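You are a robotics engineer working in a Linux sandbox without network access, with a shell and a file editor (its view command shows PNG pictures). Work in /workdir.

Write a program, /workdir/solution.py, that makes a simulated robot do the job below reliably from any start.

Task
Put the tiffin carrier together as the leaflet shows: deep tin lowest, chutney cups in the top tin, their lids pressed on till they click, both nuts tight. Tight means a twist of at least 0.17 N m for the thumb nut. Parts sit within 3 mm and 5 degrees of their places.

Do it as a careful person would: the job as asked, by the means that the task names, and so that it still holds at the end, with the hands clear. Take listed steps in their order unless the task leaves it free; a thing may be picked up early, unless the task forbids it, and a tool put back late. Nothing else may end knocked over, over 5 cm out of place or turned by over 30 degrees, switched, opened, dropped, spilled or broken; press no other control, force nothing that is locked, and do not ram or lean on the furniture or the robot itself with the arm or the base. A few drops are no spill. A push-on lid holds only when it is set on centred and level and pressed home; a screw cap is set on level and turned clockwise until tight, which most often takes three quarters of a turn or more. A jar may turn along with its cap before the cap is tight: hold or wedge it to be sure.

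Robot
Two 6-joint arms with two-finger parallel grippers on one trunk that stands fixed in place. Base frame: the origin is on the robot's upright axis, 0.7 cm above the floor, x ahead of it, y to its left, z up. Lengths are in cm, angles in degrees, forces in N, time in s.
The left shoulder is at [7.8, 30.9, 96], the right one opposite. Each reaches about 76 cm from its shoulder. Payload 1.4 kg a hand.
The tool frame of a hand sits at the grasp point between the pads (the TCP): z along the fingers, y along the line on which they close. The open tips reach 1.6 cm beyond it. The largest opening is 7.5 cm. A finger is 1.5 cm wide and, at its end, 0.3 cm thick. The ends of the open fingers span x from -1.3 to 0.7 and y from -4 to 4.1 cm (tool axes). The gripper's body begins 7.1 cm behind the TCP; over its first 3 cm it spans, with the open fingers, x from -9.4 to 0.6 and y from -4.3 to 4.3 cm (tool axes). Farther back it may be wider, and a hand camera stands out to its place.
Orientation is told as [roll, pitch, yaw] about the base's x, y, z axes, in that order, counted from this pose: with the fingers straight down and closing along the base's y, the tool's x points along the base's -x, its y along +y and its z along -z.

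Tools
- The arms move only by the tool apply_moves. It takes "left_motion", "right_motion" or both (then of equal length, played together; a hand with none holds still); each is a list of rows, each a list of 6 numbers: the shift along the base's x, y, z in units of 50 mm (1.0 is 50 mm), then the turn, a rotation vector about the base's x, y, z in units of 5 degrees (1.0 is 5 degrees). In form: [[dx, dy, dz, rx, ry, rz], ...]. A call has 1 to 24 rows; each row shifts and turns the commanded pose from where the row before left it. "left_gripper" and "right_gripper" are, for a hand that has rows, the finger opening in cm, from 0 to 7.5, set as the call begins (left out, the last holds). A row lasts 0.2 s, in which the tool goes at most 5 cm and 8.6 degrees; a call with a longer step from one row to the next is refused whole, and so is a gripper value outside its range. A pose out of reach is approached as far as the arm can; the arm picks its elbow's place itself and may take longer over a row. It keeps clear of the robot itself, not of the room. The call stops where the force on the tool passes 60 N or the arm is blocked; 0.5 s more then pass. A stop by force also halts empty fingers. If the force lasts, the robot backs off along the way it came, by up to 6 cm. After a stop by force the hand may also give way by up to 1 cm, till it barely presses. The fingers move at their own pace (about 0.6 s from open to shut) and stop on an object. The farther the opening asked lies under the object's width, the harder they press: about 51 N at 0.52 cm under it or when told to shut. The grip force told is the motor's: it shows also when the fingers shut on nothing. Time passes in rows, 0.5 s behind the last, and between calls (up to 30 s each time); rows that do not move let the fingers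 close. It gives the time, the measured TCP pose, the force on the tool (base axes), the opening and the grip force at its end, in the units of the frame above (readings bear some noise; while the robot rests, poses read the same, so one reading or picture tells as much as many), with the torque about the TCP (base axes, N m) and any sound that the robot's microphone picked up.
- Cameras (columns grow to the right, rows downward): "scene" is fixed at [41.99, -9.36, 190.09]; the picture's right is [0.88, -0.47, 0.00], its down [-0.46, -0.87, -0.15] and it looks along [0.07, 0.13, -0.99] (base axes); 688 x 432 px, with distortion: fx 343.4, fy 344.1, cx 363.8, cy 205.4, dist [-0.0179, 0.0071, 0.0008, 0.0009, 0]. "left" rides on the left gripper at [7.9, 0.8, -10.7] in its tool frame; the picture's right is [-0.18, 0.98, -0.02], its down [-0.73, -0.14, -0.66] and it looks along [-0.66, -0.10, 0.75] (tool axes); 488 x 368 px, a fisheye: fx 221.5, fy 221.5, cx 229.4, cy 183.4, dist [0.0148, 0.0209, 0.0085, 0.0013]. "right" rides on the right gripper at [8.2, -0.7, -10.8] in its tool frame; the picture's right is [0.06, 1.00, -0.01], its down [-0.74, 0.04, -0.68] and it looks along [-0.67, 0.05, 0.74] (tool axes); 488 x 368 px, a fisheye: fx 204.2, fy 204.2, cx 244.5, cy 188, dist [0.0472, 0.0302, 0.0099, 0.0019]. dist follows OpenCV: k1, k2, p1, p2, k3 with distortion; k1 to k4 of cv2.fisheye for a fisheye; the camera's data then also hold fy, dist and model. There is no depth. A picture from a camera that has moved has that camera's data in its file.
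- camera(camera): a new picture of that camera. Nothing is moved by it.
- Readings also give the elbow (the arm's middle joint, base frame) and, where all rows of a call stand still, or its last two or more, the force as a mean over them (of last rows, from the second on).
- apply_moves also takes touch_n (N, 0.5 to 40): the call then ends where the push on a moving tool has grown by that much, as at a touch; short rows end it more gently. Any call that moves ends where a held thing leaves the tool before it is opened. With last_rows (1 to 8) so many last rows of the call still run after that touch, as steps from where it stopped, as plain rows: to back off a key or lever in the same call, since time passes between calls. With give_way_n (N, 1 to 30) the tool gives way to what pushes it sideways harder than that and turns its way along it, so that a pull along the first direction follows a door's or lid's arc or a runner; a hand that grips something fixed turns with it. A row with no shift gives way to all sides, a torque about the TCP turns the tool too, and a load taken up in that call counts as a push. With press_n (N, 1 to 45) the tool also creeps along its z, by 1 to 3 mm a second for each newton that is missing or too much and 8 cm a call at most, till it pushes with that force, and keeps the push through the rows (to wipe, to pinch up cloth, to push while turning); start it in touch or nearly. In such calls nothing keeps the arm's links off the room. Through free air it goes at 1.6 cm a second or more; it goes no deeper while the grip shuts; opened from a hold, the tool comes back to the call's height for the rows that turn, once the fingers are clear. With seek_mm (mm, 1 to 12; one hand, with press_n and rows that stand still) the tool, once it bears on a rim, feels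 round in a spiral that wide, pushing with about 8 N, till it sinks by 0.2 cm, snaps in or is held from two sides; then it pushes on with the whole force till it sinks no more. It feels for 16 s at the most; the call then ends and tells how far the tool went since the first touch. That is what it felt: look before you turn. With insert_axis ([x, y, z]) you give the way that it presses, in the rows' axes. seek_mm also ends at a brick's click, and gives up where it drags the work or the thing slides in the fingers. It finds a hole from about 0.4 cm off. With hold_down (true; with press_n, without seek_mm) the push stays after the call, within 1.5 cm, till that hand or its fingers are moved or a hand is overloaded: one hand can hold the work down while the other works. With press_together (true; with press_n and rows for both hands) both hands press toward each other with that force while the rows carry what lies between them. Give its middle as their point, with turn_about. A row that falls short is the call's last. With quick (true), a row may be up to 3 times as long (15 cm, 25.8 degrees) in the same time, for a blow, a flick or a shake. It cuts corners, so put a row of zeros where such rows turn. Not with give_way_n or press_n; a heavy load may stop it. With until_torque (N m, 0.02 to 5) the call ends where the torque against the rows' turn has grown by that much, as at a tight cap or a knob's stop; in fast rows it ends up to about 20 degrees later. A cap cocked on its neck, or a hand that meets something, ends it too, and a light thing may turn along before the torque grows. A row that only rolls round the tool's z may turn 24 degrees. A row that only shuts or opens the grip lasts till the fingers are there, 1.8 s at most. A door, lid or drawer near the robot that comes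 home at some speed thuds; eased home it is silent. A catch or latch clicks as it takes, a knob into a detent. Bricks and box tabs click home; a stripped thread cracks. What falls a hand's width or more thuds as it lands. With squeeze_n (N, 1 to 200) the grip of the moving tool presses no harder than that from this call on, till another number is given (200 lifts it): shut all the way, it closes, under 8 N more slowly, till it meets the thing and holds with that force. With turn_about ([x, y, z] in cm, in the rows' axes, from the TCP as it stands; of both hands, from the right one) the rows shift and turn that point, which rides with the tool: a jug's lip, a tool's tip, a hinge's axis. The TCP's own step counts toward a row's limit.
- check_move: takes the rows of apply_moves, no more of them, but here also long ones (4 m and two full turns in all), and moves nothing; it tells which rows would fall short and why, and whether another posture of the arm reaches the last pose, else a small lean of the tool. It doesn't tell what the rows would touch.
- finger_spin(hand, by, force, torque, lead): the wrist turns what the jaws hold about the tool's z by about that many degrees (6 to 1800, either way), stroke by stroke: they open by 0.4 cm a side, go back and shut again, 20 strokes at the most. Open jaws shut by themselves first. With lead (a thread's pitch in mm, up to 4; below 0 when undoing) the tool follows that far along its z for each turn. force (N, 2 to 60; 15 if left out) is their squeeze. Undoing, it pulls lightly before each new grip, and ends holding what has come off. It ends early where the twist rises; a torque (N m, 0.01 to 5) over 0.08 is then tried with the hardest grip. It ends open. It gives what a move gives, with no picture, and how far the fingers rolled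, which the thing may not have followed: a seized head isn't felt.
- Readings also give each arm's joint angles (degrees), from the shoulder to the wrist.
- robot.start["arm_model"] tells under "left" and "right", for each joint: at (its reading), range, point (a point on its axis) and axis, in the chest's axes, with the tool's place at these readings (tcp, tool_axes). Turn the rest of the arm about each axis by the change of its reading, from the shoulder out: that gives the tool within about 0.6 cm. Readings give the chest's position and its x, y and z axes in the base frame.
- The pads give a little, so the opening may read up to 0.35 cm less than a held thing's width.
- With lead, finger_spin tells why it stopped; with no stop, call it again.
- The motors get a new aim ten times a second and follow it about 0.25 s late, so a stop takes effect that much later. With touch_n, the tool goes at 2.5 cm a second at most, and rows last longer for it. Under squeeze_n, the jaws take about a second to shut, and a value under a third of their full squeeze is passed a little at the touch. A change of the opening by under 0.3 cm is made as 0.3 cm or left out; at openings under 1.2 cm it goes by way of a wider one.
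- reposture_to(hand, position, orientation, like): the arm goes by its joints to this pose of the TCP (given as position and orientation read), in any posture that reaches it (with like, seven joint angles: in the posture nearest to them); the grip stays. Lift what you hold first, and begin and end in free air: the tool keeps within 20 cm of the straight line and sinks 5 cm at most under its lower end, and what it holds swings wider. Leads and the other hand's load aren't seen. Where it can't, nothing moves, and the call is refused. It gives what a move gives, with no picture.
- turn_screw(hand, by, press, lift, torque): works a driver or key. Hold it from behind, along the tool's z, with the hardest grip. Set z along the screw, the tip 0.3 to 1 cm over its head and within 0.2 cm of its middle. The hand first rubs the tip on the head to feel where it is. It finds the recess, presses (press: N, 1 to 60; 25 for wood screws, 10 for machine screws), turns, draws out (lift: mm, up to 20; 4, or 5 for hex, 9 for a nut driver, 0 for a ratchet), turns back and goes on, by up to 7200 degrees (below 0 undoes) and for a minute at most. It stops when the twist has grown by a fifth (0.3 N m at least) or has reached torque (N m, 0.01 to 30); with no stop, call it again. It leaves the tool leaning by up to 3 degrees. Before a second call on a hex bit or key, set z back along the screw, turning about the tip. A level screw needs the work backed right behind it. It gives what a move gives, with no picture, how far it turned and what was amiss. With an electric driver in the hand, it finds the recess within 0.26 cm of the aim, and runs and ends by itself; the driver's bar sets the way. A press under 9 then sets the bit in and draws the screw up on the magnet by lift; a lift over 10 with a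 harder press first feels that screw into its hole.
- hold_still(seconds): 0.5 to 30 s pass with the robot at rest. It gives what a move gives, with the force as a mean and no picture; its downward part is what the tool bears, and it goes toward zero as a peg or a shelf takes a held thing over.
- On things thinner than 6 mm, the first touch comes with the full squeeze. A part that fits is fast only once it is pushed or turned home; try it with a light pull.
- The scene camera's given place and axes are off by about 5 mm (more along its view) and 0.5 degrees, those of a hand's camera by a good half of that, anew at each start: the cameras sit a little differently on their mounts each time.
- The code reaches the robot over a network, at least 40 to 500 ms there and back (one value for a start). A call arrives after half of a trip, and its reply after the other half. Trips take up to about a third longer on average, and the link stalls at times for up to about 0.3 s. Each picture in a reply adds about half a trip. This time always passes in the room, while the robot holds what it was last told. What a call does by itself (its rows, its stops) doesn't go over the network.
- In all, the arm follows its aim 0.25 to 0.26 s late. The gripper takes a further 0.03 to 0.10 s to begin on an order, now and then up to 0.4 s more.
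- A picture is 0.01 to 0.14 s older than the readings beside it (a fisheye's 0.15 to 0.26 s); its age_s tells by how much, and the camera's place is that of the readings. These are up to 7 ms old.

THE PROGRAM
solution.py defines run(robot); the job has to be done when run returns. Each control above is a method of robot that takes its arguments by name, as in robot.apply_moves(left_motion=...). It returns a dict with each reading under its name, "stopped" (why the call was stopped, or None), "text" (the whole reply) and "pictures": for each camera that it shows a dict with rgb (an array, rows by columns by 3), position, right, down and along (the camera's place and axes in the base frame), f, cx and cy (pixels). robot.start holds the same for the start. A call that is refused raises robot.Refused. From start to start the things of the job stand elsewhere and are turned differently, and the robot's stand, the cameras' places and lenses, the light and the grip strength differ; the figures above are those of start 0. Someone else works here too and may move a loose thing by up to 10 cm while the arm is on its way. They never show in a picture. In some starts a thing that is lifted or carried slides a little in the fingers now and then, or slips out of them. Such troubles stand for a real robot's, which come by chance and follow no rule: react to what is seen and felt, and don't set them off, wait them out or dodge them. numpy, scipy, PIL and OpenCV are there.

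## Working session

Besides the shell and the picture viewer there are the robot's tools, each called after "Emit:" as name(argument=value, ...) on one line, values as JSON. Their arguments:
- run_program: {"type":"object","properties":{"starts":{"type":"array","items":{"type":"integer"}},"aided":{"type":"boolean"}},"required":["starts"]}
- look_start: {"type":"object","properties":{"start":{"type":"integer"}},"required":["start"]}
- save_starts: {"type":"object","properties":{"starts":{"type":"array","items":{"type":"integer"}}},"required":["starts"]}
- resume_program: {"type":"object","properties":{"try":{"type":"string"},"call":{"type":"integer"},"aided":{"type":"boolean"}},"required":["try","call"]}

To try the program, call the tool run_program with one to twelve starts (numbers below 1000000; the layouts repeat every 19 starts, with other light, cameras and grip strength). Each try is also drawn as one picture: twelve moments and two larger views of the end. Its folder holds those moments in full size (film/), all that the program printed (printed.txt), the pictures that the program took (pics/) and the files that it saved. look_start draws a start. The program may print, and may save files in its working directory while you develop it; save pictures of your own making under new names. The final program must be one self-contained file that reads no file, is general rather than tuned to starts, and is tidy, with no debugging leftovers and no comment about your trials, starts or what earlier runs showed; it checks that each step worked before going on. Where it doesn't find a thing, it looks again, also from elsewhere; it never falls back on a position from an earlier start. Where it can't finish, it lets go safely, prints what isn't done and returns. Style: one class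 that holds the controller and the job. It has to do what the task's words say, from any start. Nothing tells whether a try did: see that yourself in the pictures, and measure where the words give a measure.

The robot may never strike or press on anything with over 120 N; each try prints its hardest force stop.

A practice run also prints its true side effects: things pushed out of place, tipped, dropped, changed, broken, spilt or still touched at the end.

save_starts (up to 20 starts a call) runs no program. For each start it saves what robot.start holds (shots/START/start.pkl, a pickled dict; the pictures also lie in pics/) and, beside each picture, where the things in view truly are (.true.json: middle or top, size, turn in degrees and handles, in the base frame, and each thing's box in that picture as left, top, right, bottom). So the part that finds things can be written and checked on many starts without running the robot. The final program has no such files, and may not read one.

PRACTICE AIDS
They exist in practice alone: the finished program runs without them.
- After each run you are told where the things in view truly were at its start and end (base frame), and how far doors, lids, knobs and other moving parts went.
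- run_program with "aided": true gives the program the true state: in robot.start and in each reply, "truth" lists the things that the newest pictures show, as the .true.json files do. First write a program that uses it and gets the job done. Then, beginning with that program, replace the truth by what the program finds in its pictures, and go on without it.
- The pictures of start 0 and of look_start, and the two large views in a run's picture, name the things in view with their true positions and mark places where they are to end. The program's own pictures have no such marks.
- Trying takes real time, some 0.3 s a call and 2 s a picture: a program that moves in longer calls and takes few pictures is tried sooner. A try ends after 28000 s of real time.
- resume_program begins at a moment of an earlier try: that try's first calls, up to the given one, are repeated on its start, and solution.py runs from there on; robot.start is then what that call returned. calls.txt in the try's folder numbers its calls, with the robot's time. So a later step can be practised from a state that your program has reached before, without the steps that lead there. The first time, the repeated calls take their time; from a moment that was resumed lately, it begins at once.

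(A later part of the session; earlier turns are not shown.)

```bash
cd /workdir; cat src/d_estimate.py
```

```text
def spreads(across, up, lean, yaw):
    """Standard deviations of a twist, from cm and degrees."""
    return np.array([across, across, up, lean * DEG, lean * DEG, yaw * DEG])


DRIFT = spreads(0.05, 0.05, 0.12, 0.1)
# How far a part may have moved since it was last seen, from little to much.
SLID = [spreads(0.03, 0, 0, 0.2), spreads(0.3, 0, 0, 2.5), spreads(1.2, 0, 0, 8)]
PLAY = spreads(0.06, 0.04, 0.2, 0.4)  # of the parts on the carrier
STIRRED = [spreads(0.03, 0.03, 0.3, 0.2), spreads(0.2, 0.2, 2, 2), spreads(0.6, 0.6, 7, 6)]
TUMBLED = STIRRED + [spreads(0.6, 0.6, 16, 10)]
# Until it is known what a picture shows, no single fit is trusted more than this.
ROUGH = np.diag(np.r_[spreads(0.2, 0.3, 2.5, 2), 0.02] ** 2)

WORK_LEVEL = 74.0  # where the search for the table top begins
BOARD = 0.8  # thickness of the boards on the table
REACH = 76.0
HANDY = np.array([43.0, -5.0, 0.0])  # where the carrier is best worked on
# Where the left hand looks at the table from: x, y, azimuth and tilt. The right hand mirrors it.
OUTLOOKS = ((35, 42, 20, 5), (50, 44, 15, 20), (56, 26, -5, 20), (49, 6, -25, 15), (38, 12, -15, 5))
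CELL = 0.25
GRID = np.stack(np.meshgrid(np.arange(18, 86, CELL), np.arange(-68, 72, CELL), 0, indexing='ij'), -1)[:, :, 0]


def on_grid(layer, points):
    return lookup(layer, ((points - GRID[0, 0]) / CELL)[..., 1::-1])


def likeness(flat, edges, yaws):
    """For each cell of a picture laid flat, how well level edges fit around it, at the best of the yaws."""
    along_y, along_x = (cv2.Sobel(flat, cv2.CV_32F, *order) / 8 for order in ((1, 0), (0, 1)))
    field = np.sum((along_x + 1j * along_y) ** 2, -1) / (np.sum(along_x ** 2 + along_y ** 2, -1) + 80)
    half, scores = int(norm(edges.points[:, :2]).max() / CELL) + 3, []
    for yaw in yaws:
        rotation, kernel = turn(UP * yaw * DEG), np.zeros((2 * half + 1, 2 * half + 1), np.complex64)
        cells = np.rint(edges.points @ rotation.T / CELL).astype(int) + half
        np.add.at(kernel, (cells[:, 0], cells[:, 1]), -(edges.tangents @ rotation.T @ [1, 1j, 0]) ** 2 / len(cells))
        scores.append(sum(cv2.filter2D(part(field).astype(np.float32), -1, part(kernel)) for part in (np.real, np.imag)))
    return np.max(scores, 0)


class Trouble(Exception):
    """A step went wrong."""


class TiffinAssembler:
    """The robot's controller, its knowledge of the table, and the job."""

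    def __init__(self, robot):
        self.robot = robot
        self.mean, self.covariance = np.zeros(0), np.zeros((0, 0))
        self.size = self.unknowns([0.03])
        self.scene_error = self.unknowns(spreads(0.5, 0.8, 0.5, 0.5))
        self.left, self.right = self.arms = [self.make_arm(name, robot.start) for name in ('left', 'right')]
        self.kit = [Record(key=key, kind=kind, parent=None, local=np.eye(4), ids=self.unknowns(np.zeros(6)),
                           seat=None, dim=False, askew=False, fast=False, turned=0.0) for key, kind in enumerate(KIT)]
        self.parts = []  # those of the kit whose place is known
        self.frame = self.kit[0]
        self.rested = True
        self.closing = None  # the cup lid that a click would come from
        self.table = WORK_LEVEL
        self.wood = np.zeros(GRID.shape[:2])  # 1 on a board, -1 on the bare table
        self.inland = np.full(GRID.shape[:2], 9.0)  # how far each cell is from the table's edge

    def make_arm(self, name, start):
        model, chest = start['arm_model'][name], np.array(start['chest position'])
        turning = [0, 1, 3, 4, 5, 6]
        arm = Record(name=name, kind='arm', turning=turning, load=None, opening=start[name + '_width'],
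                     at=np.array(model['at'])[turning], limits=np.array(model['range'])[turning],
                     points=np.array(model['point'])[turning] + chest, axes=unit(np.array(model['axis'])[turning]),
                     tool_at=pose(model['tcp'] + chest, Rotation.from_matrix(np.transpose(model['tool_axes'])).as_matrix()),
                     joint_error=self.unknowns(ERROR_SPREADS), foot_error=self.unknowns(spreads(0.9, 0.4, 0.5, 0.5)),
                     tool_error=self.unknowns(spreads(0.1, 0.1, 0.25, 0.25)), drift=self.unknowns(DRIFT),
                     mount_error=self.unknowns(spreads(0.2, 0.25, 0.3, 0.3)))
        measure_links(arm)
        arm.angles = arm.at
        self.read_arm(arm, start)
        arm.aim, arm.astray, arm.travelled, arm.way_back = arm.reading, False, False, None
        arm.mount = inverse(arm.reading) @ open_view(start['pictures'][name]).given
        arm.surfaces = {}
        return arm

    def other(self, arm):
        return self.right if arm is self.left else self.left

    # ------------------------------------------------------------ the estimate

    def unknowns(self, deviations):
        known = len(self.mean)
        ids = known + np.arange(len(deviations))
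        self.mean = np.pad(self.mean, (0, len(ids)))
        self.covariance = np.pad(self.covariance, (0, len(ids)))
        self.covariance[ids, ids] = np.square(deviations)
        return ids

    @property
    def scale(self):
        return 1 + self.mean[self.size[0]]

    def true_tool(self, arm, angles, reading):
        """Where the tool truly is at these readings, and how its twist depends on the unknowns."""
        nominal, points, axes = forward(arm, angles)
        terms = error_terms(angles, nominal, points, axes)
        bent = forward(arm, angles + terms @ self.mean[arm.joint_error])[0]
        foot = pose(arm.shoulder)
        tool = (foot @ nudge(self.mean[arm.foot_error]) @ inverse(foot) @ bent @ inverse(nominal) @ reading
                @ nudge(self.mean[arm.tool_error] + self.mean[arm.drift]))
        slope = np.zeros((6, len(self.mean)))
        slope[:, arm.joint_error] = np.vstack([np.cross(points, axes).T, axes.T]) @ terms * DEG
        slope[:, arm.foot_error] = adjoint(foot)
        slope[:, arm.tool_error] = slope[:, arm.drift] = adjoint(tool)
        return tool, slope

    def locate(self, thing):
        """The pose of an arm's tool or of a part, and how its twist depends on the unknowns."""
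        if thing is None:
            return np.eye(4), np.zeros((6, len(self.mean)))
        if thing.kind == 'arm':
            return self.true_tool(thing, thing.angles, thing.reading)
        frame, slope = self.locate(thing.parent)
        frame = frame @ thing.local
        slope[:, thing.ids] = adjoint(frame)
        return frame, slope

    def where(self, thing):
        if thing is None or thing.kind == 'arm':
            return self.locate(thing)[0]
        return self.where(thing.parent) @ thing.local

    def locate_camera(self, view):
        if view.arm is None:
            frame, slope, ids = view.given, np.zeros((6, len(self.mean))), self.scene_error
        else:
            frame, slope = self.true_tool(view.arm, view.angles, view.reading)
            frame, ids = frame @ view.arm.mount, view.arm.mount_error
        frame = frame @ nudge(self.mean[ids])
        slope[:, ids] = adjoint(frame)
        return frame, slope

    def doubt(self, part, against=None):
        """The covariance of a part's twist, in its own axes, against another thing."""
        frame, slope = self.locate(part)
        slope = adjoint(inverse(frame)) @ (slope - self.locate(against)[1])
        return slope @ self.covariance @ slope.T

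    def family(self, part):
        """A part and all that rides on it."""
        return [each for each in self.kit if each is part or each.parent is part]

    def forget(self, part):
        self.parts = [each for each in self.parts if each not in self.family(part)]
        self.attach(part, None)

    def put(self, part, parent, local, deviations):
        """Forgets what was known of a part's pose and starts from this one."""
        part.parent, part.local = parent, local
        self.covariance[part.ids] = 0
        self.covariance[:, part.ids] = 0
        self.loosen(part, deviations)

    def loosen(self, part, deviations, pivot=np.eye(4)):
        """Allows for a part having moved, by a twist about a pivot that is given in its own axes."""
        ways = adjoint(pivot) * deviations
        self.covariance[np.ix_(part.ids, part.ids)] += ways @ ways.T

    def attach(self, part, parent):
        """From now on the part rides with this parent."""
        (frame, slope), (holder, holder_slope) = self.locate(part), self.locate(parent)
        change = np.eye(len(self.mean))
        change[part.ids] = adjoint(inverse(frame)) @ (slope - holder_slope)
        self.covariance = change @ self.covariance @ change.T
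        part.parent, part.local = parent, inverse(holder) @ frame

    def snapshot(self):
        return self.mean.copy(), self.covariance.copy(), [part.local for part in self.kit]

    def restore(self, snapshot):
        self.mean, self.covariance = snapshot[0].copy(), snapshot[1].copy()
        for part, local in zip(self.kit, snapshot[2]):
            part.local = local

    def absorb(self, slope, noise, information, evidence):
        """Takes in evidence on the quantities slope @ unknowns + noise."""
        link = self.covariance @ slope.T
        gain = link @ np.linalg.inv(np.eye(len(slope)) + information @ (slope @ link + noise))
        self.mean = self.mean + gain @ evidence
        covariance = self.covariance - gain @ information @ link.T
        self.covariance = (covariance + covariance.T) / 2
        for part in self.parts:
            part.local = part.local @ nudge(self.mean[part.ids])
            self.mean[part.ids] = 0

    def assume(self, part, against, wanted, deviations):
        """Takes in that a part has this pose against another thing, within the deviations."""
        (frame, slope), (holder, holder_slope) = self.locate(part), self.locate(against)
        off = inverse(frame) @ holder @ wanted
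        information = np.diag(1 / np.square(deviations))
        self.absorb(adjoint(inverse(frame)) @ (slope - holder_slope), 0, information,
                    information @ np.r_[off[:3, 3], turn_vector(off[:3, :3])])

    # ------------------------------------------------------------ looking

    def take_picture(self, arm=None):
        """A picture from an arm's camera or from the scene camera, with the robot's own depth in it."""
        if not self.rested:
            self.send(self.left, [], rest=1)
        name = arm.name if arm else 'scene'
        view = open_view(self.robot.camera(camera=name)['pictures'][name])
        view.arm = arm
        if arm:
            arm.reading = view.given @ inverse(arm.mount)
            view.angles, view.reading = arm.angles, arm.reading
        self.mask_robot(view)
        return view

    def mask_robot(self, view):
        to_camera = inverse(self.locate_camera(view)[0])
        view.depth = np.full(view.lit.shape, np.inf)
        for arm in self.arms:
            blocks = [carry(self.where(arm), block_surface(block, 2.0)) for block in hand_blocks(arm.width, arm.mount)]
            if arm is view.arm:
                blocks = blocks[:-2]
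            else:
                joints = forward(arm, arm.angles)[1]
                corners = 4.2 * np.array(list(itertools.product((1, -1), repeat=3)))
                blocks += [np.vstack([joints[a] + corners, joints[b] + corners]) for a, b in ((1, 2), (2, 3), (3, 4))]
            for block in blocks:
                points, mask = carry(to_camera, block), np.zeros(view.lit.shape, np.uint8)
                cover(view, mask, points)
                mask = cv2.dilate(mask, np.ones((5, 5))) > 0
                view.depth[mask] = np.minimum(view.depth[mask], norm(points).min())

    def fit_fingers(self, view):
        """Finds how the camera sits on the hand."""
        (tool, slope), (camera, camera_slope) = self.locate(view.arm), self.locate_camera(view)
        frame = inverse(camera) @ tool
        slope = np.vstack([adjoint(inverse(tool)) @ (slope - camera_slope), np.zeros(len(self.mean))])
        edges = bundle(finger_outline(view.arm.width, inverse(frame)[:3, 3]))
        noise = np.diag(np.r_[spreads(0.04, 0.04, 0.1, 0.1), 0] ** 2)
        view.clear = view.lit
        found = fit(view, frame, 1.0, lambda _: edges, slope @ self.covariance @ slope.T + noise)
        if found.share > 0.45:
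            self.absorb(slope, noise, found.information, found.evidence)

    def visible_edges(self, view, part, change=np.zeros(6)):
        """The edges of a part that nothing hides in a picture, after a change of its pose."""
        camera, place = self.locate_camera(view)[0], self.where(part) @ nudge(change)
        frame = inverse(camera) @ place
        eye = inverse(frame)[:3, 3] / self.scale
        view.clear = view.lit & (view.depth > norm(frame[:3, 3]) + 2)
        edges = bundle(outline(part.kind, eye, np.clip(3 * norm(eye) / view.focal[0], 0.15, 0.6)))
        edges = subset(edges, lookup(view.clear, project(view, carry(frame, self.scale * edges.points))))
        # The edges of a cup's ring and of its lid are easily taken for its own.
        ringed = part.kind == 'cup' and part.parent is self.frame
        points, keep = carry(place, self.scale * edges.points), edges.points[:, 2] >= 0.6 * ringed
        for other in self.parts:
            to_other = inverse(self.where(other))
            eye = carry(to_other, camera[:3, 3])
            if norm(eye) < norm(frame[:3, 3]) + 20:
                tubes = SOLIDS[other.kind] + (ringed and other.kind == 'cup lid') * np.array([0, 0, 0, 0.4, -0.3, 0])
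                keep &= ~hidden(carry(to_other, points) / self.scale, eye / self.scale, tubes)
        return subset(edges, keep)

    def match(self, view, part):
        """Fits a part's outline in a picture, without changing the estimate."""
        (frame, slope), (camera, camera_slope) = self.locate(part), self.locate_camera(view)
        slope = np.vstack([adjoint(inverse(frame)) @ (slope - camera_slope), np.eye(len(self.mean))[self.size]])
        frame = inverse(camera) @ frame
        distance, yaw = norm(frame[:3, 3]), 0.05
        if part.kind in LUGGED:  # from low down, a lug tells its place poorly
            yaw = 0.25 * distance / max(1.5, inverse(frame)[2, 3] - MARKS[part.kind][0, 2])
        noise = np.diag(np.r_[spreads(0.001 * distance, 0.001 * distance, 0.1, yaw), 0.003] ** 2)
        found = fit(view, frame, self.scale, partial(self.visible_edges, view, part), slope @ self.covariance @ slope.T + noise)
        if found:
            found.slope, found.noise = slope, noise
        return found

    def seek(self, part, views, slack):
        """Moves a part, within the slack, to where its outline meets the most edges in all the pictures at once."""
        ways = np.diag(slack)
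        if part.parent in self.arms:  # it mostly slides along the pads, or swings about the line between them
            ways = np.hstack([adjoint(inverse(part.local) @ pose(UP)) * slack * [1, 0.2, 1, 0.2, 1, 0.3], ways[:, 5:] / 2])
        for share in (1.0, 0.1):
            outlines = []
            for view in views:
                edges, frame = self.visible_edges(view, part), inverse(self.locate_camera(view)[0]) @ self.where(part)
                if len(edges.points) > 12:
                    outlines.append(probes(view, *trace(view, frame, self.scale, edges), edges, 80))
            if outlines:
                part.local = part.local @ nudge(search(outlines, np.pad(share * ways @ ways.T, (0, 1))))

    def find_lugs(self, part, views):
        """Turns a round part about its axis if its lugs show much better elsewhere."""
        yaws = np.arange(-95, 85).reshape(-1, 10)
        hits, counts = np.zeros(yaws.shape), np.full(yaws.shape, 30)
        for view, row in itertools.product(views, range(len(yaws))):
            changes = np.outer(yaws[row], spreads(0, 0, 0, 1))
            edges = self.visible_edges(view, part, changes[5])
            edges = subset(edges, edges.ends)
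            if len(edges.points) > 5:
                frame = inverse(self.locate_camera(view)[0]) @ self.where(part) @ nudge(changes[5])
                hits[row] += edge_hits(probes(view, *trace(view, frame, self.scale, edges), edges, 200), changes - changes[5])
                counts[row] += len(edges.points)
        scores = hits / counts
        if scores.max() > max(0.03, scores[abs(yaws) < 3].max()) + 0.06:
            part.local = part.local @ level([0, 0, 0], yaws.flat[scores.argmax()])
            self.loosen(part, spreads(0.05, 0.05, 0.3, 2))
            self.study(views, [part])

    def study(self, views, parts, distrust=0):
        """Improves the estimate by the parts' outlines. Tells what share of them the pictures bore out,
        and how much of them there was to be seen."""
        borne, weight = 0.0, 10.0
        for view in views:
            eye = self.locate_camera(view)[0][:3, 3]
            for part in sorted(parts, key=lambda part: norm(self.where(part)[:3, 3] - eye) / RADIUS[part.kind]):
                found = self.match(view, part)
                if found:
                    if found.weight > 15 and found.share > 0.32 and found.surprise < 30:
                        self.absorb(found.slope, found.noise + distrust, found.information, found.evidence)
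                    borne += found.weight * found.share / (1 + (found.surprise / 35) ** 2)
                    weight += found.weight
        return borne / weight, weight - 10

    def follow(self, part, views, slacks):
        """Finds a part that may have moved, with all that rides on it. The least of the slacks that explains
        the pictures counts. Returns whether it was found, or None if it is out of sight."""
        before = best = self.snapshot()
        best_share, best_rank = 0.0, None
        for rank, slack in enumerate(slacks):
            self.restore(before)
            if rank > 1:
                self.seek(part, views, slack)
            self.loosen(part, slacks[min(rank, 1)])
            share, weight = self.study(views, self.family(part))
            if weight < 20 and rank == 0:
                return None
            # The wider the search and the shorter the outline, the more of it meets some edge by chance.
            chance = (0.26 + 10 * min(rank, 2) / (weight + 40)) * (0.6 if part.dim else 1)
            if share > max(chance, 1.03 * best_share + 5 / (weight + 1)):
                best, best_share, best_rank = self.snapshot(), share, rank
            if best_share > (0.64 if rank else 0.72) or rank == 1 and best_rank == 0 and best_share > 0.5:
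                break
        self.restore(best)
        if best_share and part.kind in LUGGED:
            self.find_lugs(part, views)
        return best_share > 0

    def tie_in(self, view, parts):
        """Corrects an arm by its picture of parts at rest. In a new posture it may be much farther off than reckoned."""
        before, best, best_share = self.snapshot(), None, -1
        for factor in (0, 4, 12):
            self.restore(before)
            self.covariance[view.arm.drift, view.arm.drift] += (factor * DRIFT) ** 2
            share, weight = self.study([view], parts)
            if share > 1.1 * best_share + 0.02 + 5 / (weight + 10):
                best, best_share = self.snapshot(), max(share, 0.2)
            if best_share > 0.56:
                break
        self.restore(best)

    def look(self, arms, but=None):
        """Pictures from the arms' cameras, tied in by the parts that no hand has touched."""
        views = [self.take_picture(arm) for arm in arms]
        resting = [part for part in self.parts if part.parent not in self.arms and part is not but]
        for view in views:
            if view.arm.travelled:
                self.tie_in(view, resting)
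                self.mask_robot(view)
            else:
                self.study([view], [part for part in resting if part not in self.family(self.frame)])
            view.arm.travelled = False
        return views
```

```bash
cd /workdir; cat src/e_motion.py; cat dev/tail.py
```

```text
    # ------------------------------------------------------------ moving

    def read_arm(self, arm, reply):
        angles = np.array(reply[arm.name + '_joint angles'])[arm.turning]
        # What the arm's error model leaves out changes as the arm moves.
        kept = math.exp(-norm(angles - arm.angles) / 40)
        self.mean[arm.drift] *= kept
        self.covariance[arm.drift] *= kept
        self.covariance[:, arm.drift] *= kept
        self.covariance[arm.drift, arm.drift] += (1 - kept ** 2) * DRIFT ** 2
        rotation = Rotation.from_euler('xyz', reply[arm.name + '_orientation'], degrees=True).as_matrix()
        arm.angles, arm.reading = angles, pose(reply[arm.name + '_position'], rotation @ FINGERS_DOWN)
        arm.width, arm.grip = reply[arm.name + '_width'], reply[arm.name + '_grip_force']
        arm.force, arm.moment = np.array(reply[arm.name + '_ft_force']), np.array(reply[arm.name + '_moment'])

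    def reading_for(self, arm, tool):
        """What the arm reads when its tool truly has this pose."""
        reading = tool
        for _ in range(2):
            reading = reading @ inverse(self.true_tool(arm, joint_angles(arm, reading)[0], reading)[0]) @ tool
        return reading

    def spare(self, arm, tool):
        """How many degrees the tightest joint has to spare at this true pose of the tool."""
        foot = pose(arm.shoulder)
        angles, stretch = joint_angles(arm, foot @ nudge(-self.mean[arm.foot_error]) @ inverse(foot) @ tool)
        angles = angles - self.mean[arm.joint_error[:6]]
        return min(stretch, np.min(angles - arm.limits[:, 0]), np.min(arm.limits[:, 1] - angles))

    def send(self, arm, aims, pace=4.5, rest=0, **options):
        """Leads the commanded pose through the aims, by at most `pace` cm a row, and rests some rows."""
        rows = []
        for aim in aims:
            step = gap(arm.aim, aim)
            count = max(1, math.ceil(max(norm(step[:3]) / pace, norm(step[3:]) / DEG / min(8, 4 * pace))))
            rows += [list(np.r_[step[:3], step[3:] / DEG] / 5 / count)] * count
            arm.aim = aim
        self.rested = not aims and not options
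        rows += [[0.0] * 6] * rest
        for first in range(0, len(rows), 24):
            reply = self.robot.apply_moves(**{arm.name + '_motion': rows[first:first + 24]}, **options)
            for each in self.arms:
                self.read_arm(each, reply)
            if self.closing and any(sound in (reply.get('heard') or '') for sound in ('snap', 'click')):
                self.closing.fast = True
            arm.astray |= 'out of reach' in reply['text']
            if reply['stopped']:
                arm.aim, arm.astray = arm.reading, True
                raise Trouble(reply['stopped'])

    def aim_anew(self, arm):
        """After a stop or a move out of reach, the commanded pose is known only roughly. In free air, this sets it."""
        if arm.astray:
            arm.aim, arm.astray, self.rested = arm.reading, False, False
            orientation = Rotation.from_matrix(arm.aim[:3, :3] @ FINGERS_DOWN).as_euler('xyz', degrees=True)
            self.read_arm(arm, self.robot.reposture_to(hand=arm.name, position=arm.aim[:3, 3].tolist(),
                                                       orientation=orientation.tolist(), like=np.insert(arm.angles, 2, 0).tolist()))

    def set_fingers(self, arm, opening, **options):
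        if opening != arm.opening or options:
            arm.opening = opening
            self.send(arm, [], rest=1, **{arm.name + '_gripper': opening}, **options)

    def surface(self, arm, width, spacing=0.5):
        key = round(width, 1), spacing
        if key not in arm.surfaces:
            blocks = hand_blocks(key[0], arm.mount)
            arm.surfaces[key] = np.vstack([block_surface(block, spacing * (1 if k < 6 else 1.8))
                                           for k, block in enumerate(blocks)])
        return arm.surfaces[key]

    def obstacles(self, ignore=()):
        return [obstacle(self.where(part), self.scale * SOLIDS[part.kind]) for part in self.parts if part not in ignore]

    def limbs(self, arm, room):
        """An arm as obstacles: its hand, and its links with this much room around their axes."""
        limbs, joints = [obstacle(self.where(arm), hand_tubes(arm.width, arm.mount))], forward(arm, arm.angles)[1]
        for start, end in zip(joints[1:3], joints[2:4]):
            along = unit(end - start)
            link = pose(start, turn(unit(np.cross(UP, along)) * math.acos(along[2])))
            limbs.append(obstacle(link, np.array([(0, 0, 0, room, -4, norm(end - start))])))
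        return limbs

    def scenery(self, arm):
        """The table, and the parts but for the arm's load."""
        return self.obstacles([arm.load]) + [obstacle(np.eye(4), np.array([(0, 0, 0, 200, self.table - 9, self.table + BOARD)]))]

    def surroundings(self, arm):
        """All that a travelling arm has to keep clear of."""
        return self.scenery(arm) + self.limbs(self.other(arm), 9)

    def ground(self, points):
        """The height of the table or of a board under each point."""
        return self.table + BOARD * (on_grid(self.wood, points) > 0)

    def clearance(self, points, obstacles, enough=3.0):
        """How far the points keep from the obstacles, as far as that is less than enough."""
        low, high = points.min(0), points.max(0)
        for to_part, tubes, centre, radius in obstacles:
            if norm(centre - centre.clip(low, high)) < radius + enough:
                near = points[norm(points - centre) < radius + enough]
                if len(near):
                    enough = min(enough, distance_to(carry(to_part, near), tubes).min())
        return enough

    def body(self, arm, spacing=0.5):
        """Points on the hand and on what it holds, in the tool's axes."""
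        points = self.surface(arm, max(arm.width, arm.opening), spacing)
        if arm.load:
            points = np.vstack([points, carry(arm.load.local, self.scale * np.vstack(SKINS[arm.load.kind]))])
        return points

    def within_reach(self, arm, tool, spare=2.5):
        """The pose, drawn in toward the shoulder as far as the arm needs."""
        for _ in range(40):
            if self.spare(arm, tool) > spare:
                return tool
            tool = shifted(tool, 0.5 * unit((arm.foot - tool[:3, 3]) * [1, 1, 0]))
        return None

    def route(self, arm, start, target, height):
        """Poses that rise to a height, poses that swing over by the joints, and poses that sink to the target."""
        spare = min(2.5, self.spare(arm, start) - 1, self.spare(arm, target) - 1)
        rise, sink = ([end] + [self.within_reach(arm, shifted(end, (z - end[2, 3]) * UP), spare)
                               for z in np.arange(height, end[2, 3] + 0.1, -1.5)[::-1]] for end in (start, target))
        if any(step is None for step in rise + sink):
            return None
        first, last = rise[-1], sink[-1]
        ends = [joint_angles(arm, end)[0] for end in (first, last)]
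        swing = []
        count = 2 + int(max(norm(gap(first, last)[:3]) / 1.5, np.abs(ends[1] - ends[0]).max() / 3))
        for share in np.linspace(0, 1, count)[1:-1]:
            step = forward(arm, ends[0] + share * (ends[1] - ends[0]))[0]
            step[2, 3] = first[2, 3] + share * (last[2, 3] - first[2, 3])
            swing.append(self.within_reach(arm, step, spare))
        return None if any(step is None for step in swing) else (rise, [first] + swing + [last], sink[::-1])

    def find_path(self, arm, start, target, margin=2.5):
        """The lowest path to the target that keeps the hand and its load clear of everything, or None."""
        obstacles, points = self.surroundings(arm), self.body(arm, 0.8)
        if norm(gap(start, target) * [1, 1, 1, 20, 20, 20]) < 1.5:
            return [target]

        def clear(steps, needed):
            return all(self.clearance(carry(step, points), obstacles, needed) >= needed for step in steps)

        least = 0.6 * min(self.clearance(carry(end, points), obstacles, 1.2 * margin) for end in (start, target))
        for height in np.arange(min(start[2, 3], target[2, 3]), self.table + 36, 1.5):
            legs = self.route(arm, start, target, height)
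            if legs and clear(legs[1], margin) and clear(legs[0] + legs[2], least):
                return [step for leg in legs if len(leg) > 1 for step in leg[2:-1:2] + 2 * leg[-1:]][:-1]
        return None

    def find_detour(self, arm, start, target, margin):
        """A path by way of a high spot in front of the shoulder, or None."""
        stops = [pose(arm.foot * [1, 1, 0] + reach * heading(azimuth) + (self.table + 25) * UP,
                      turn(UP * (azimuth + 90 - bearing(start[:3, 1])) * DEG) @ start[:3, :3])
                 for azimuth in range(-80, 81, 20) for reach in (28, 40)]
        for stop in sorted(stops, key=lambda stop: norm(gap(start, stop)[:3]) + norm(gap(stop, target)[:3])):
            first = self.spare(arm, stop) > 5 and self.find_path(arm, start, stop, margin)
            second = first and self.find_path(arm, stop, target, margin)
            if second:
                return first + second
        return None

    def travel(self, arm, target):
        self.aim_anew(arm)
        arm.travelled = True
        for margin, planner in itertools.product((2.5, 1.2, 0.4), (self.find_path, self.find_detour)):
            path = planner(arm, self.where(arm), target, margin)
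            if path:
                return self.send(arm, [self.reading_for(arm, step) for step in path], 1.8 * margin)
        raise Trouble(f'the {arm.name} arm finds no free path')

    def glide(self, arm, target, pace=1.0, rest=0):
        """Moves straight to a pose nearby, keeping the command's present lead on the tool."""
        self.send(arm, [advanced(arm.aim, gap(self.where(arm), target))], pace, rest)

    def home_in(self, arm, target, within=0.12):
        """Corrects the command until the fingertips are at the target."""
        for _ in range(8):
            tool = self.where(arm)
            if norm(carry(tool, FINGERTIP) - carry(target, FINGERTIP)) < within:
                break
            self.send(arm, [advanced(arm.aim, 0.6 * gap(tool, target))], 1.0)

    def relax(self, arm):
        """Takes the strain off the arm."""
        self.send(arm, [arm.reading])

    def shake(self, arm, strokes):
        """Eases the push on a load that has caught, and slides it to and fro."""
        load, base = self.where(arm.load), shifted(arm.aim, 0.5 * UP)
        self.send(arm, [load @ level([side * x, side * y, 0], side * yaw) @ inverse(load) @ base
                        for x, y, yaw in strokes for side in (1, 1, -1, -1)] + [base], 0.4)

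    def lower(self, arm, touch, depth, spots, within, guided=-0.2, way=UP, shakes=()):
        """Steps down to the pose where a touch may come and on by `depth`, or until the hand bears on something
        that the shakes do not free it from. It passes that pose only with the spots, given in the tool's axes,
        in line; below `guided` they are given some play. Returns the depth reached."""
        least_lag, waits, shakes = math.inf, 0, list(shakes)
        for _ in range(90):
            tool = self.where(arm)
            height, lag = tool[2, 3] - touch[2, 3], arm.reading[2, 3] - arm.aim[2, 3]
            least_lag = min(least_lag, lag)
            if shakes and height > 0.3 - depth and lag > least_lag + 1.1:
                self.shake(arm, shakes.pop(0))
                continue
            if height < 0.05 - depth or lag > least_lag + 1.25:
                break
            in_line = shifted(touch, height * way)
            miss = norm((carry(tool, spots) - carry(in_line, spots))[:, :2]).max()
            step = 0.45 * gap(tool, in_line) * (lag < least_lag + 0.85) * max(0.0, 1 - 0.12 * (height < guided) / miss)
            if step.any() and -0.1 < height and miss > within * (1 + waits / 8) + 0.1 * max(0, height - 0.5):
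                waits += 1
            else:
                step[:3] -= way * np.clip(0.35 * height, 0.2, 0.9 if lag < least_lag + 0.7 else 0.3)
            self.send(arm, [advanced(arm.aim, step)])
        return -height

    def draw_back(self, arm):
        """Leaves the thing that the hand has reached for, the way it came."""
        if arm.way_back is not None:
            way, arm.way_back = arm.way_back, None
            self.glide(arm, shifted(self.where(arm), way), 0.6, rest=1)

    def park(self, arm):
        corner = hand_pose([22, -50 * arm.mirror, 100], -40 * arm.mirror, 0)
        if norm(gap(self.where(arm), corner)[:3]) > 4:
            self.travel(arm, corner)

    def clear_hands(self):
        for arm in sorted(self.arms, key=lambda arm: -self.where(arm)[2, 3]):
            self.park(arm)
            self.set_fingers(arm, 7.5)

    def watch(self, arm, middle, avoid=(), side=0):
        """Brings a free hand's camera close to a point, clear of the other hand at the poses to avoid.
        It would rather look from `side` degrees around that point."""
        other, spots = self.other(arm), middle + 2 * np.vstack([np.eye(3), -np.eye(3), np.zeros((3, 3))])
        screens = [obstacle(tool, hand_tubes(3, other.mount)) for tool in avoid]
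        obstacles = self.surroundings(arm)
        self.set_fingers(arm, 7.5)
        points, own = self.body(arm, 1.2), hand_tubes(arm.width, arm.mount)[:-2]
        radial, options = bearing(middle - arm.foot), []
        for around, aside, tilt, dip, distance in itertools.product(
                (-45, -20, 0, 20, 45), (-35, 0, 35), (0, 15, 30, 45), (25, 40, 55), (16, 19, 22, 26, 30, 35)):
            tool = hand_pose([0, 0, 0], radial + around + aside, tilt)
            eye = middle + distance * (math.sin(dip * DEG) * UP - math.cos(dip * DEG) * heading(radial + around))
            tool = shifted(tool, eye - carry(tool, arm.mount[:3, 3]))
            sights = unit(carry(inverse(tool @ arm.mount), spots))
            if sights[:, 2].min() > 0.5 and sights[:, 1].min() > -0.6:
                options.append((distance + (0.05 + 0.003 * abs(side)) * abs(around - side) + 0.03 * abs(aside) + 0.1 * abs(dip - 40), eye, tool))
        best = None
        for cost, eye, tool in sorted(options, key=lambda option: option[0]):
            if best and cost > best[0]:
                break
            hand = carry(tool, points)
            if self.spare(arm, tool) > 5 and self.clearance(hand, obstacles) >= 3 and self.clearance(hand, screens, 6) >= 6:
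                unseen = hidden(carry(inverse(tool), spots), arm.mount[:3, 3], own)
                for to_tool, tubes, _, _ in screens:
                    unseen |= hidden(carry(to_tool, spots), carry(to_tool, eye), tubes)
                cost += 25 * unseen.mean()
                if (best is None or cost < best[0]) and self.find_path(arm, self.where(arm), tool):
                    best = cost, tool
        if best:
            self.travel(arm, best[1])



# ================================================================= development only
import pickle, time, os, traceback
np.set_printoptions(precision=2, suppress=True, linewidth=170)
KIND = {'tiffin frame': 'frame', 'deep tiffin tin': 'deep tin', 'shallow tiffin tin': 'shallow tin', 'top tiffin tin': 'top tin',
        'tiffin lid': 'tiffin lid', 'tiffin handle': 'handle', 'chutney cup': 'cup', 'cup lid': 'cup lid', 'thumb nut': 'nut'}


class Proxy:
    def __init__(s, robot):
        s._r = robot; s.start = robot.start; s.Refused = getattr(robot, 'Refused', Exception); s.log = [('start', {}, robot.start)]; s.truth = robot.start.get('truth')

    def __getattr__(s, name):
        def call(**kw):
            rep = getattr(s._r, name)(**kw)
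            s.log.append((name, kw, {**rep, 'pictures': {c: {**p, 'rgb': None} for c, p in rep.get('pictures', {}).items()}}))
            odd = [l for l in rep['text'].split('\n') if not l.startswith(('left', 'right', 'chest', 'time_s', 'truth', 'stops so far'))] if name != 'camera' else []
            if odd or rep.get('stopped'): print('[%d]  !!' % (len(s.log) - 1), rep.get('stopped'), ' | '.join(odd)[:400])
            if 'truth' in rep: s.truth = rep['truth']
            return rep
        return call


def overlay(self, view, sc=2):
    im = cv2.resize(view.rgb, None, fx=sc, fy=sc, interpolation=cv2.INTER_CUBIC)
    for k, f in getattr(view, 'fits', {}).items():
        if not f: continue
        for p, a in zip(f.pixels, f.agreement):
            c = tuple(np.round((p + .5) * sc - .5).astype(int).tolist())
            cv2.circle(im, c, 1, (0, 0, 255) if a > .4 else (255, 0, 0), -1)
        c = np.round(f.pixels.mean(0) * sc).astype(int).tolist()
        cv2.putText(im, '%.2f/%d' % (f.share, f.surprise), tuple(c), 0, .45, (255, 0, 255), 1)
    e = cv2.morphologyEx(np.isfinite(view.depth).astype(np.uint8), cv2.MORPH_GRADIENT, np.ones((2, 2)))
    im[cv2.resize(e, None, fx=sc, fy=sc, interpolation=cv2.INTER_NEAREST) > 0] = (255, 255, 0)
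    return im


class Dev(TiffinAssembler):
    save_overlays = True; stage = None

    def say(self, *a):
        print('[%d]' % (len(self.robot.log) - 1), *a)

    def take_picture(self, arm=None):
        v = TiffinAssembler.take_picture(self, arm); v.i = len(self.robot.log) - 1; v.fits = {}
        self.flush(); self.pending = getattr(self, 'pending', []) + [v]
        return v

    def flush(self, keep=3):
        p = getattr(self, 'pending', [])
        while len(p) > keep:
            v = p.pop(0)
            if self.save_overlays: cv2.imwrite('ov_%04d.jpg' % v.i, overlay(self, v)[..., ::-1], [1, 85])

    def match(self, view, part):
        f = TiffinAssembler.match(self, view, part)
        if hasattr(view, 'fits'):
            o = view.fits.get(part.key)
            if not o or (f and f.share > o.share): view.fits[part.key] = f
        return f

    def study(self, views, parts, *a):
        r = TiffinAssembler.study(self, views, parts, *a); self.shares = getattr(self, 'shares', []) + ['%.2f/%d' % r]
        return r

    def follow(self, part, views, slacks):
        self.shares = []; a = self.where(part); r = TiffinAssembler.follow(self, part, views, slacks); e = gap(a, self.where(part))
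        self.say('    follow', part.kind, *self.shares, 'moved', e[:3], (e[3:] / DEG).round(1), '' if r else 'HIDDEN' if r is None else 'FAILED')
        return r

    def checkpoint(self, name):
        self.send(self.left, [], rest=1)
        for a in self.arms: a.surfaces = {}
        state = {k: v for k, v in vars(self).items() if k not in ('robot', 'pending', 'count', 'last')}
        pickle.dump(state, open('cp_%s.pkl' % name, 'wb')); self.say('CHECKPOINT', name)

    def lower(self, arm, touch, depth, spots, within, **k):
        n = len(self.robot.log); r = TiffinAssembler.lower(self, arm, touch, depth, spots, within, **k)
        self.say('    lower %.2f of %.2f in %d calls' % (r, depth, len(self.robot.log) - n), 'miss', (carry(self.where(arm), spots) - carry(touch, spots))[:, :2].ravel(), 'lag', gap(arm.aim, arm.reading)[:3])
        return r

    def seat_error(self, part):
        r = TiffinAssembler.seat_error(self, part); self.say('  seat error', part.kind, np.array(r), 'z/s %.2f' % ((inverse(self.where(self.frame)) @ self.where(part))[2, 3] / self.scale)); self.report([part, self.frame]); return r

    def feel_rod(self, *a):
        r = TiffinAssembler.feel_rod(self, *a); self.say('  TIP %.2f' % r); return r

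    def shake(self, arm, strokes):
        a = self.where(arm.load); TiffinAssembler.shake(self, arm, strokes); self.say('    shake', gap(a, self.where(arm.load))[:3])

    def find_lugs(self, part, views):
        a = part.local; TiffinAssembler.find_lugs(self, part, views)
        if a is not part.local: self.say('LUGS', part.kind, gap(a, part.local)[5] / DEG)

    def find_detour(self, arm, start, target, margin):
        t = time.time(); r = TiffinAssembler.find_detour(self, arm, start, target, margin); self.say('DETOUR', margin, bool(r), '%.0fs' % (time.time() - t)); return r

    def hold_carrier(self, arm, screens):
        TiffinAssembler.hold_carrier(self, arm, screens); self.say('  held', arm.name, 'tilt %.0f z %.1f' % (180 - slant(self.where(arm)), self.where(arm)[2, 3] - self.table)); self.report([self.frame])

    def plan_stroke(self, arm, nut, screens):
        r = TiffinAssembler.plan_stroke(self, arm, nut, screens); self.say('  plan stroke', 3 * len(r) - 3, 'tilt %.0f' % (180 - slant(r[0]))); return r

    def set_fingers(self, arm, opening, *a, **k):
        TiffinAssembler.set_fingers(self, arm, opening, *a, **k)
        if opening == 0: self.say('  shut', arm.width, arm.grip)

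    def choose_grasp(self, part, *a, **k):
        t = time.time(); p = TiffinAssembler.choose_grasp(self, part, *a, **k)
        self.say('plan', part.kind, part.key, p and '%s cost %.1f tilt %d' % (p.arm.name, p.cost, 180 - slant(p.grasp.tool)), '%.1fs' % (time.time() - t)); return p

    def from_truth(self):
        for t in self.robot.truth:
            if t['name'] not in KIND: continue
            k = KIND[t['name']]
            z = t['centre'][2] - HEIGHT[k] / 2
            small = k in ('cup', 'cup lid', 'nut')
            p = [p for p in self.kit if p.kind == k and p not in self.parts][0]; self.parts.append(p); self.put(p, None, level([*t['centre'][:2], z], t['yaw']), spreads(.3, .3, 5 if small or t['tilt'] else .15 if k == 'frame' else 1, 0 if small else 2))

    def find_again(self, part, arm):
        self.say('FIND AGAIN', part.kind); TiffinAssembler.find_again(self, part, arm); self.report([part])

    def discover(self, part, views):
        TiffinAssembler.discover(self, part, views); self.say('  discover', part.kind, part in self.parts and self.where(part)[:3, 3])

    def twist(self, arm, centre):
        t = TiffinAssembler.twist(self, arm, centre); self.tw = getattr(self, 'tw', []) + [t]; return t

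    def feel_stroke(self, arm, nut, *a):
        self.tw = []; r = TiffinAssembler.feel_stroke(self, arm, nut, *a); self.say('  stroke %.2f' % nut.turned, r, np.array(self.tw), 'w', arm.width); return r

    def attempt(self, step):
        self.count = getattr(self, 'count', 0) + 1
        if self.stage is not None and self.count <= int(self.stage): return True
        if self.count > getattr(self, 'last', 99): return True
        self.say('STEP', self.count, getattr(step, 'func', step).__name__, [getattr(a, 'name', a) for a in getattr(step, 'args', ())], 't=%.0f' % [e[2]['time_s'] for e in self.robot.log if 'time_s' in e[2]][-1])
        r = TiffinAssembler.attempt(self, step)
        if r: self.checkpoint('%02d' % self.count)
        return r

    def find(self, kind):
        return [p for p in self.parts if p.kind == kind]

    def report(self, parts=None):
        for p in (parts or self.parts) if self.robot.truth else ():
            T = self.where(p); c = carry(T, [0, 0, HEIGHT[p.kind] * self.scale / 2])
            ts = [t for t in self.robot.truth if KIND.get(t['name']) == p.kind]
            if not ts: continue
            t = min(ts, key=lambda t: norm(c - t['centre']))
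            self.say('%-11s' % p.kind, 'true', t['centre'], t['yaw'], t['tilt'], 'err', c - t['centre'], 'yaw %.1f tilt %.1f' % (wrapped(bearing(T[:3, 0]) - t['yaw'], 180), slant(T)))


def main(robot, body):
    """prints go to out.txt, only a short tail is shown"""
    import io, contextlib
    r = Proxy(robot); buf = io.StringIO(); t = time.time()
    with contextlib.redirect_stdout(buf):
        if robot.start['time_s'] > 1:
            import glob
            def off(f): return sum(norm(a.reading[:3, 3] - r.start[a.name + '_position']) for a in pickle.load(open(f, 'rb'))['arms'])
            f = min(sorted(glob.glob('/workdir/runs/*/cp_*.pkl'))[-400:], key=off)
            d = Dev.__new__(Dev); vars(d).update(pickle.load(open(f, 'rb'))); d.robot = r; d.stage = f.split('cp_')[1][:-4]; d.say('resumed', f, off(f))
            for a in d.arms: d.read_arm(a, r.start); a.travelled = False
            d.closing = None
            for p in d.kit: p.dim = False
        else: d = Dev(r)
        try: body(d)
        except Exception: traceback.print_exc(file=buf)
        d.flush(0); d.say('real %.0f s, cpu %.0f s' % (time.time() - t, time.process_time()))
    open('out.txt', 'w').write(buf.getvalue()); print(buf.getvalue()[-150:])
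    pickle.dump(r.log, open('log.pkl', 'wb'))
```

```bash
cd /workdir; cat dev/ol.py dev/replay.py dev/cp.py dev/ed.py dev/build.sh dev/ev.sh; cat dev/t73.py
```

```text
"""open-loop replay: exact replay up to call a, then the present estimator on the recorded looks up to b"""
from replay import *
import lib, numpy as np
from lib import inverse,carry,HEIGHT,norm,KIND
def start(run,a):
    f=f'/tmp/ol_{run}_{a}.pkl'
    if not os.path.exists(f):
        L,d=setup(run,a,a); L.Dev.say=lambda *a:None
        try: d.assemble()
        except Done: pass
        for x in d.arms: x.surfaces={}
        pickle.dump({k:v for k,v in vars(d).items() if k not in('robot','pending')},open(f,'wb'))
    d=lib.Dev.__new__(lib.Dev); vars(d).update(pickle.load(open(f,'rb'))); d.robot=Replay(run,a,99999); d.save_overlays=False
    for x in d.arms: x.travelled=False
    return d
def looks(d,b):
    r=d.robot
    while len(r.log)<=b:
        n,kw,rep=r.all[len(r.log)]
        if n!='camera':
            r.log.append(r.all[len(r.log)])
            for x in d.arms: d.read_arm(x,rep)
            continue
        i=len(r.log); arms=[]
        while r.all[i][0]=='camera': arms.append(getattr(d,r.all[i][1]['camera'])); i+=1
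        d.rested=True; vs=d.look(arms); r.truth=[t for v in vs for t in r.all[v.i][2]['truth']]; yield vs
def err(d,p):
    c=carry(d.where(p),[0,0,HEIGHT[p.kind]*d.scale/2]); ts=[t for t in d.robot.truth if KIND.get(t['name'])==p.kind]
    return c-min(ts,key=lambda t:norm(c-t['centre']))['centre'] if ts else c*np.nan
"""replay.py RUN STAGE LASTCALL : replays with the run's own code and dumps every follow() as a case"""
import sys,re,glob,pickle,importlib,os,cv2,copy
sys.path.insert(0,'/workdir/dev/libs')
class Done(BaseException): pass
class Replay:
    Refused=ZeroDivisionError
    def __init__(s,run,at,last):
        s.all=pickle.load(open(f'/workdir/runs/{run}/log.pkl','rb')); s.log=s.all[:at+1]; s.last=min(last,len(s.all)-1)
        pics=sorted([f for f in glob.glob(f'/workdir/runs/{run}/pics/*.png') if '/000_' not in f[-16:]],key=lambda f:int(os.path.basename(f).split('_')[0]))
        s.pics=dict(zip([i for i,e in enumerate(s.all) if e[0]=='camera'],pics)); s.start=s.all[0][2]
        s.truth=([e[2]['truth'] for e in s.log if 'truth' in e[2]] or [None])[-1]
    def __getattr__(s,name):
        def call(**kw):
            i=len(s.log)
            if i>s.last: raise Done
            e=s.all[i]; assert e[0]==name,(i,e[0],name); s.log.append(e); rep=copy.deepcopy(e[2])
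            if name=='camera': rep['pictures'][kw['camera']]['rgb']=cv2.imread(s.pics[i])[...,::-1].copy()
            if 'truth' in rep: s.truth=rep['truth']
            return rep
        return call
def setup(run,first,last,L=None):
    L=L or importlib.import_module('lib'+run[:3])
    cps=[(int(a),b) for a,b in re.findall(r'\[(\d+)\] CHECKPOINT (\w+)',open(f'/workdir/runs/{run}/out.txt').read()) if int(a)<=first]
    if not cps: d=L.Dev(Replay(run,0,last))
    else:
        at,stage=cps[-1]
        d=L.Dev.__new__(L.Dev); vars(d).update(pickle.load(open(f'/workdir/runs/{run}/cp_{stage}.pkl','rb'))); d.robot=Replay(run,at,last); d.stage=stage
    d.save_overlays=False
    return L,d
if __name__=='__main__':
    run,first,last=sys.argv[1],int(sys.argv[2]),int(sys.argv[3])
    L,d=setup(run,first,last); old=L.Dev.follow; L.Dev.say=lambda *a:None
    def follow(self,part,views,slacks,*a):
        i=len(self.robot.log)-1
        if i>=first and len(views)<4 and (len(sys.argv)<5 or re.search(sys.argv[4],part.kind)):
            state={k:v for k,v in vars(self).items() if k not in('robot','pending','wood','inland')}
            keep=[a.surfaces for a in self.arms]
            for a_ in self.arms: a_.surfaces={}
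            vs=[(v.i,self.robot.pics[v.i],list(self.robot.log[v.i][2]['pictures'].values())[0],v.arm,getattr(v,'angles',0),getattr(v,'reading',0),v.depth.astype('float16')) for v in views]
            truth=[t for v in views for t in self.robot.log[v.i][2].get('truth',[])]
            pickle.dump((state,part,vs,slacks,truth),open(f'/workdir/cases/{run}_{i:04d}_{part.kind.replace(" ","")}.pkl','wb'))
            for a_,k in zip(self.arms,keep): a_.surfaces=k
        return old(self,part,views,slacks,*a)
    L.Dev.follow=follow
    try: d.assemble()
    except Done: pass
from lib import *
class R: log=[0]; truth=None
def load(f):
    d = Dev.__new__(Dev); vars(d).update(pickle.load(open('/workdir/runs/'+f+'.pkl','rb'))); d.robot=R; d.closing=None
    for p in d.kit: p.dim=False
    for a in d.arms: a.travelled=False
    return d
def sub(path, old, new, count=1):
    path='/workdir/'+(path if '/' in path else 'src/'+path+'.py'); s=open(path).read()
    assert s.count(old)>=1, (path, old)
    open(path,'w').write(s.replace(old,new) if count==0 else s.replace(old,new,count))
def between(path, a, b, new):
    path='/workdir/'+(path if '/' in path else 'src/'+path+'.py'); s=open(path).read(); i=s.index(a); j=s.index(b,i+1) if b else len(s)
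    open(path,'w').write(s[:i]+new+s[j:])
#!/bin/bash
# usage: build.sh [experiment file]  -> solution.py ; lib.py is always the dev library
cd /workdir
cat src/[a-y]_*.py dev/tail.py > dev/lib.py
if [ -n "$1" ]; then cat dev/lib.py "$1" > solution.py; else cat src/[a-z]_*.py > solution.py; fi
#!/bin/bash
for r in "$@"; do echo == $r; grep -E "STEP|Setback|!!|FIND|LUGS|DETOUR|Error|Not done" /workdir/runs/$r/out.txt | grep -v "None heard: snap" | sed -E 's/; the commanded pose is now the measured one//; s/ stopped in row.*\| .*//' | cut -c1-110 | grep -B1 -E "Setback|!!|FIND|LUGS|DETOUR|Error" | grep -v '^--' | uniq -c | sed -E 's/^ +1 //'; done
import pickle,glob,re,numpy as np
W={'thumb nut':2.4,'cup lid':4.1,'chutney cup':3.7}
for f in sorted(glob.glob('/workdir/runs/0*/out.txt')):
    T=open(f).read()
    if 'left the tool' not in T: continue
    try: L=pickle.load(open(f.replace('out.txt','log.pkl'),'rb'))
    except Exception: continue
    lines=T.split('\n')
    for k,l in enumerate(lines):
        m=re.match(r'\[(\d+)\] +!! stopped in row (\d+) \((\w+) hand\): the held',l)
        if not m: continue
        i=int(m[1]); h=m[3]; p=np.array(L[i][2][h+'_position'])
        kind=[re.search(r'follow (\D+)',x)[1].strip() for x in lines[:k] if 'follow' in x and 'follow frame' not in x][-1:] 
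        j=max(j for j in range(i) if L[j][1].get(h+'_gripper')==0); p0=np.array(L[j][2][h+'_position']); dt=L[i][2]['time_s']-L[j][2]['time_s']
        step=[x for x in lines[:k] if 'STEP' in x][-1:]; step=step[0].split()[2] if step else '?'
        name={'cup':'chutney cup','nut':'thumb nut','handle':'tiffin handle','deep tin':'deep tiffin tin','top tin':'top tiffin tin','shallow tin':'shallow tiffin tin'}.get(kind[0],kind[0]) if kind else 'tiffin frame'
        best=None
        for n,kw,rep in L[i+8:i+45]:
            for t in rep.get('truth') or [] if n=='camera' else []:
                if t['name']==name:
                    d=np.linalg.norm((p-t['centre'])[:2])
                    if best is None or d<best[0]-.05: best=d,t
        print(f.split('/')[-2],i,'S'+step,name,'dt %.0f'%dt,'from',p0.round(),'at',p.round(),'rows',m[2],len(L[i][1].get(h+'_motion',[])),'->',best and (best[1]['centre'],best[1]['tilt']), 'END ok' if 'put together' in T else '')
```

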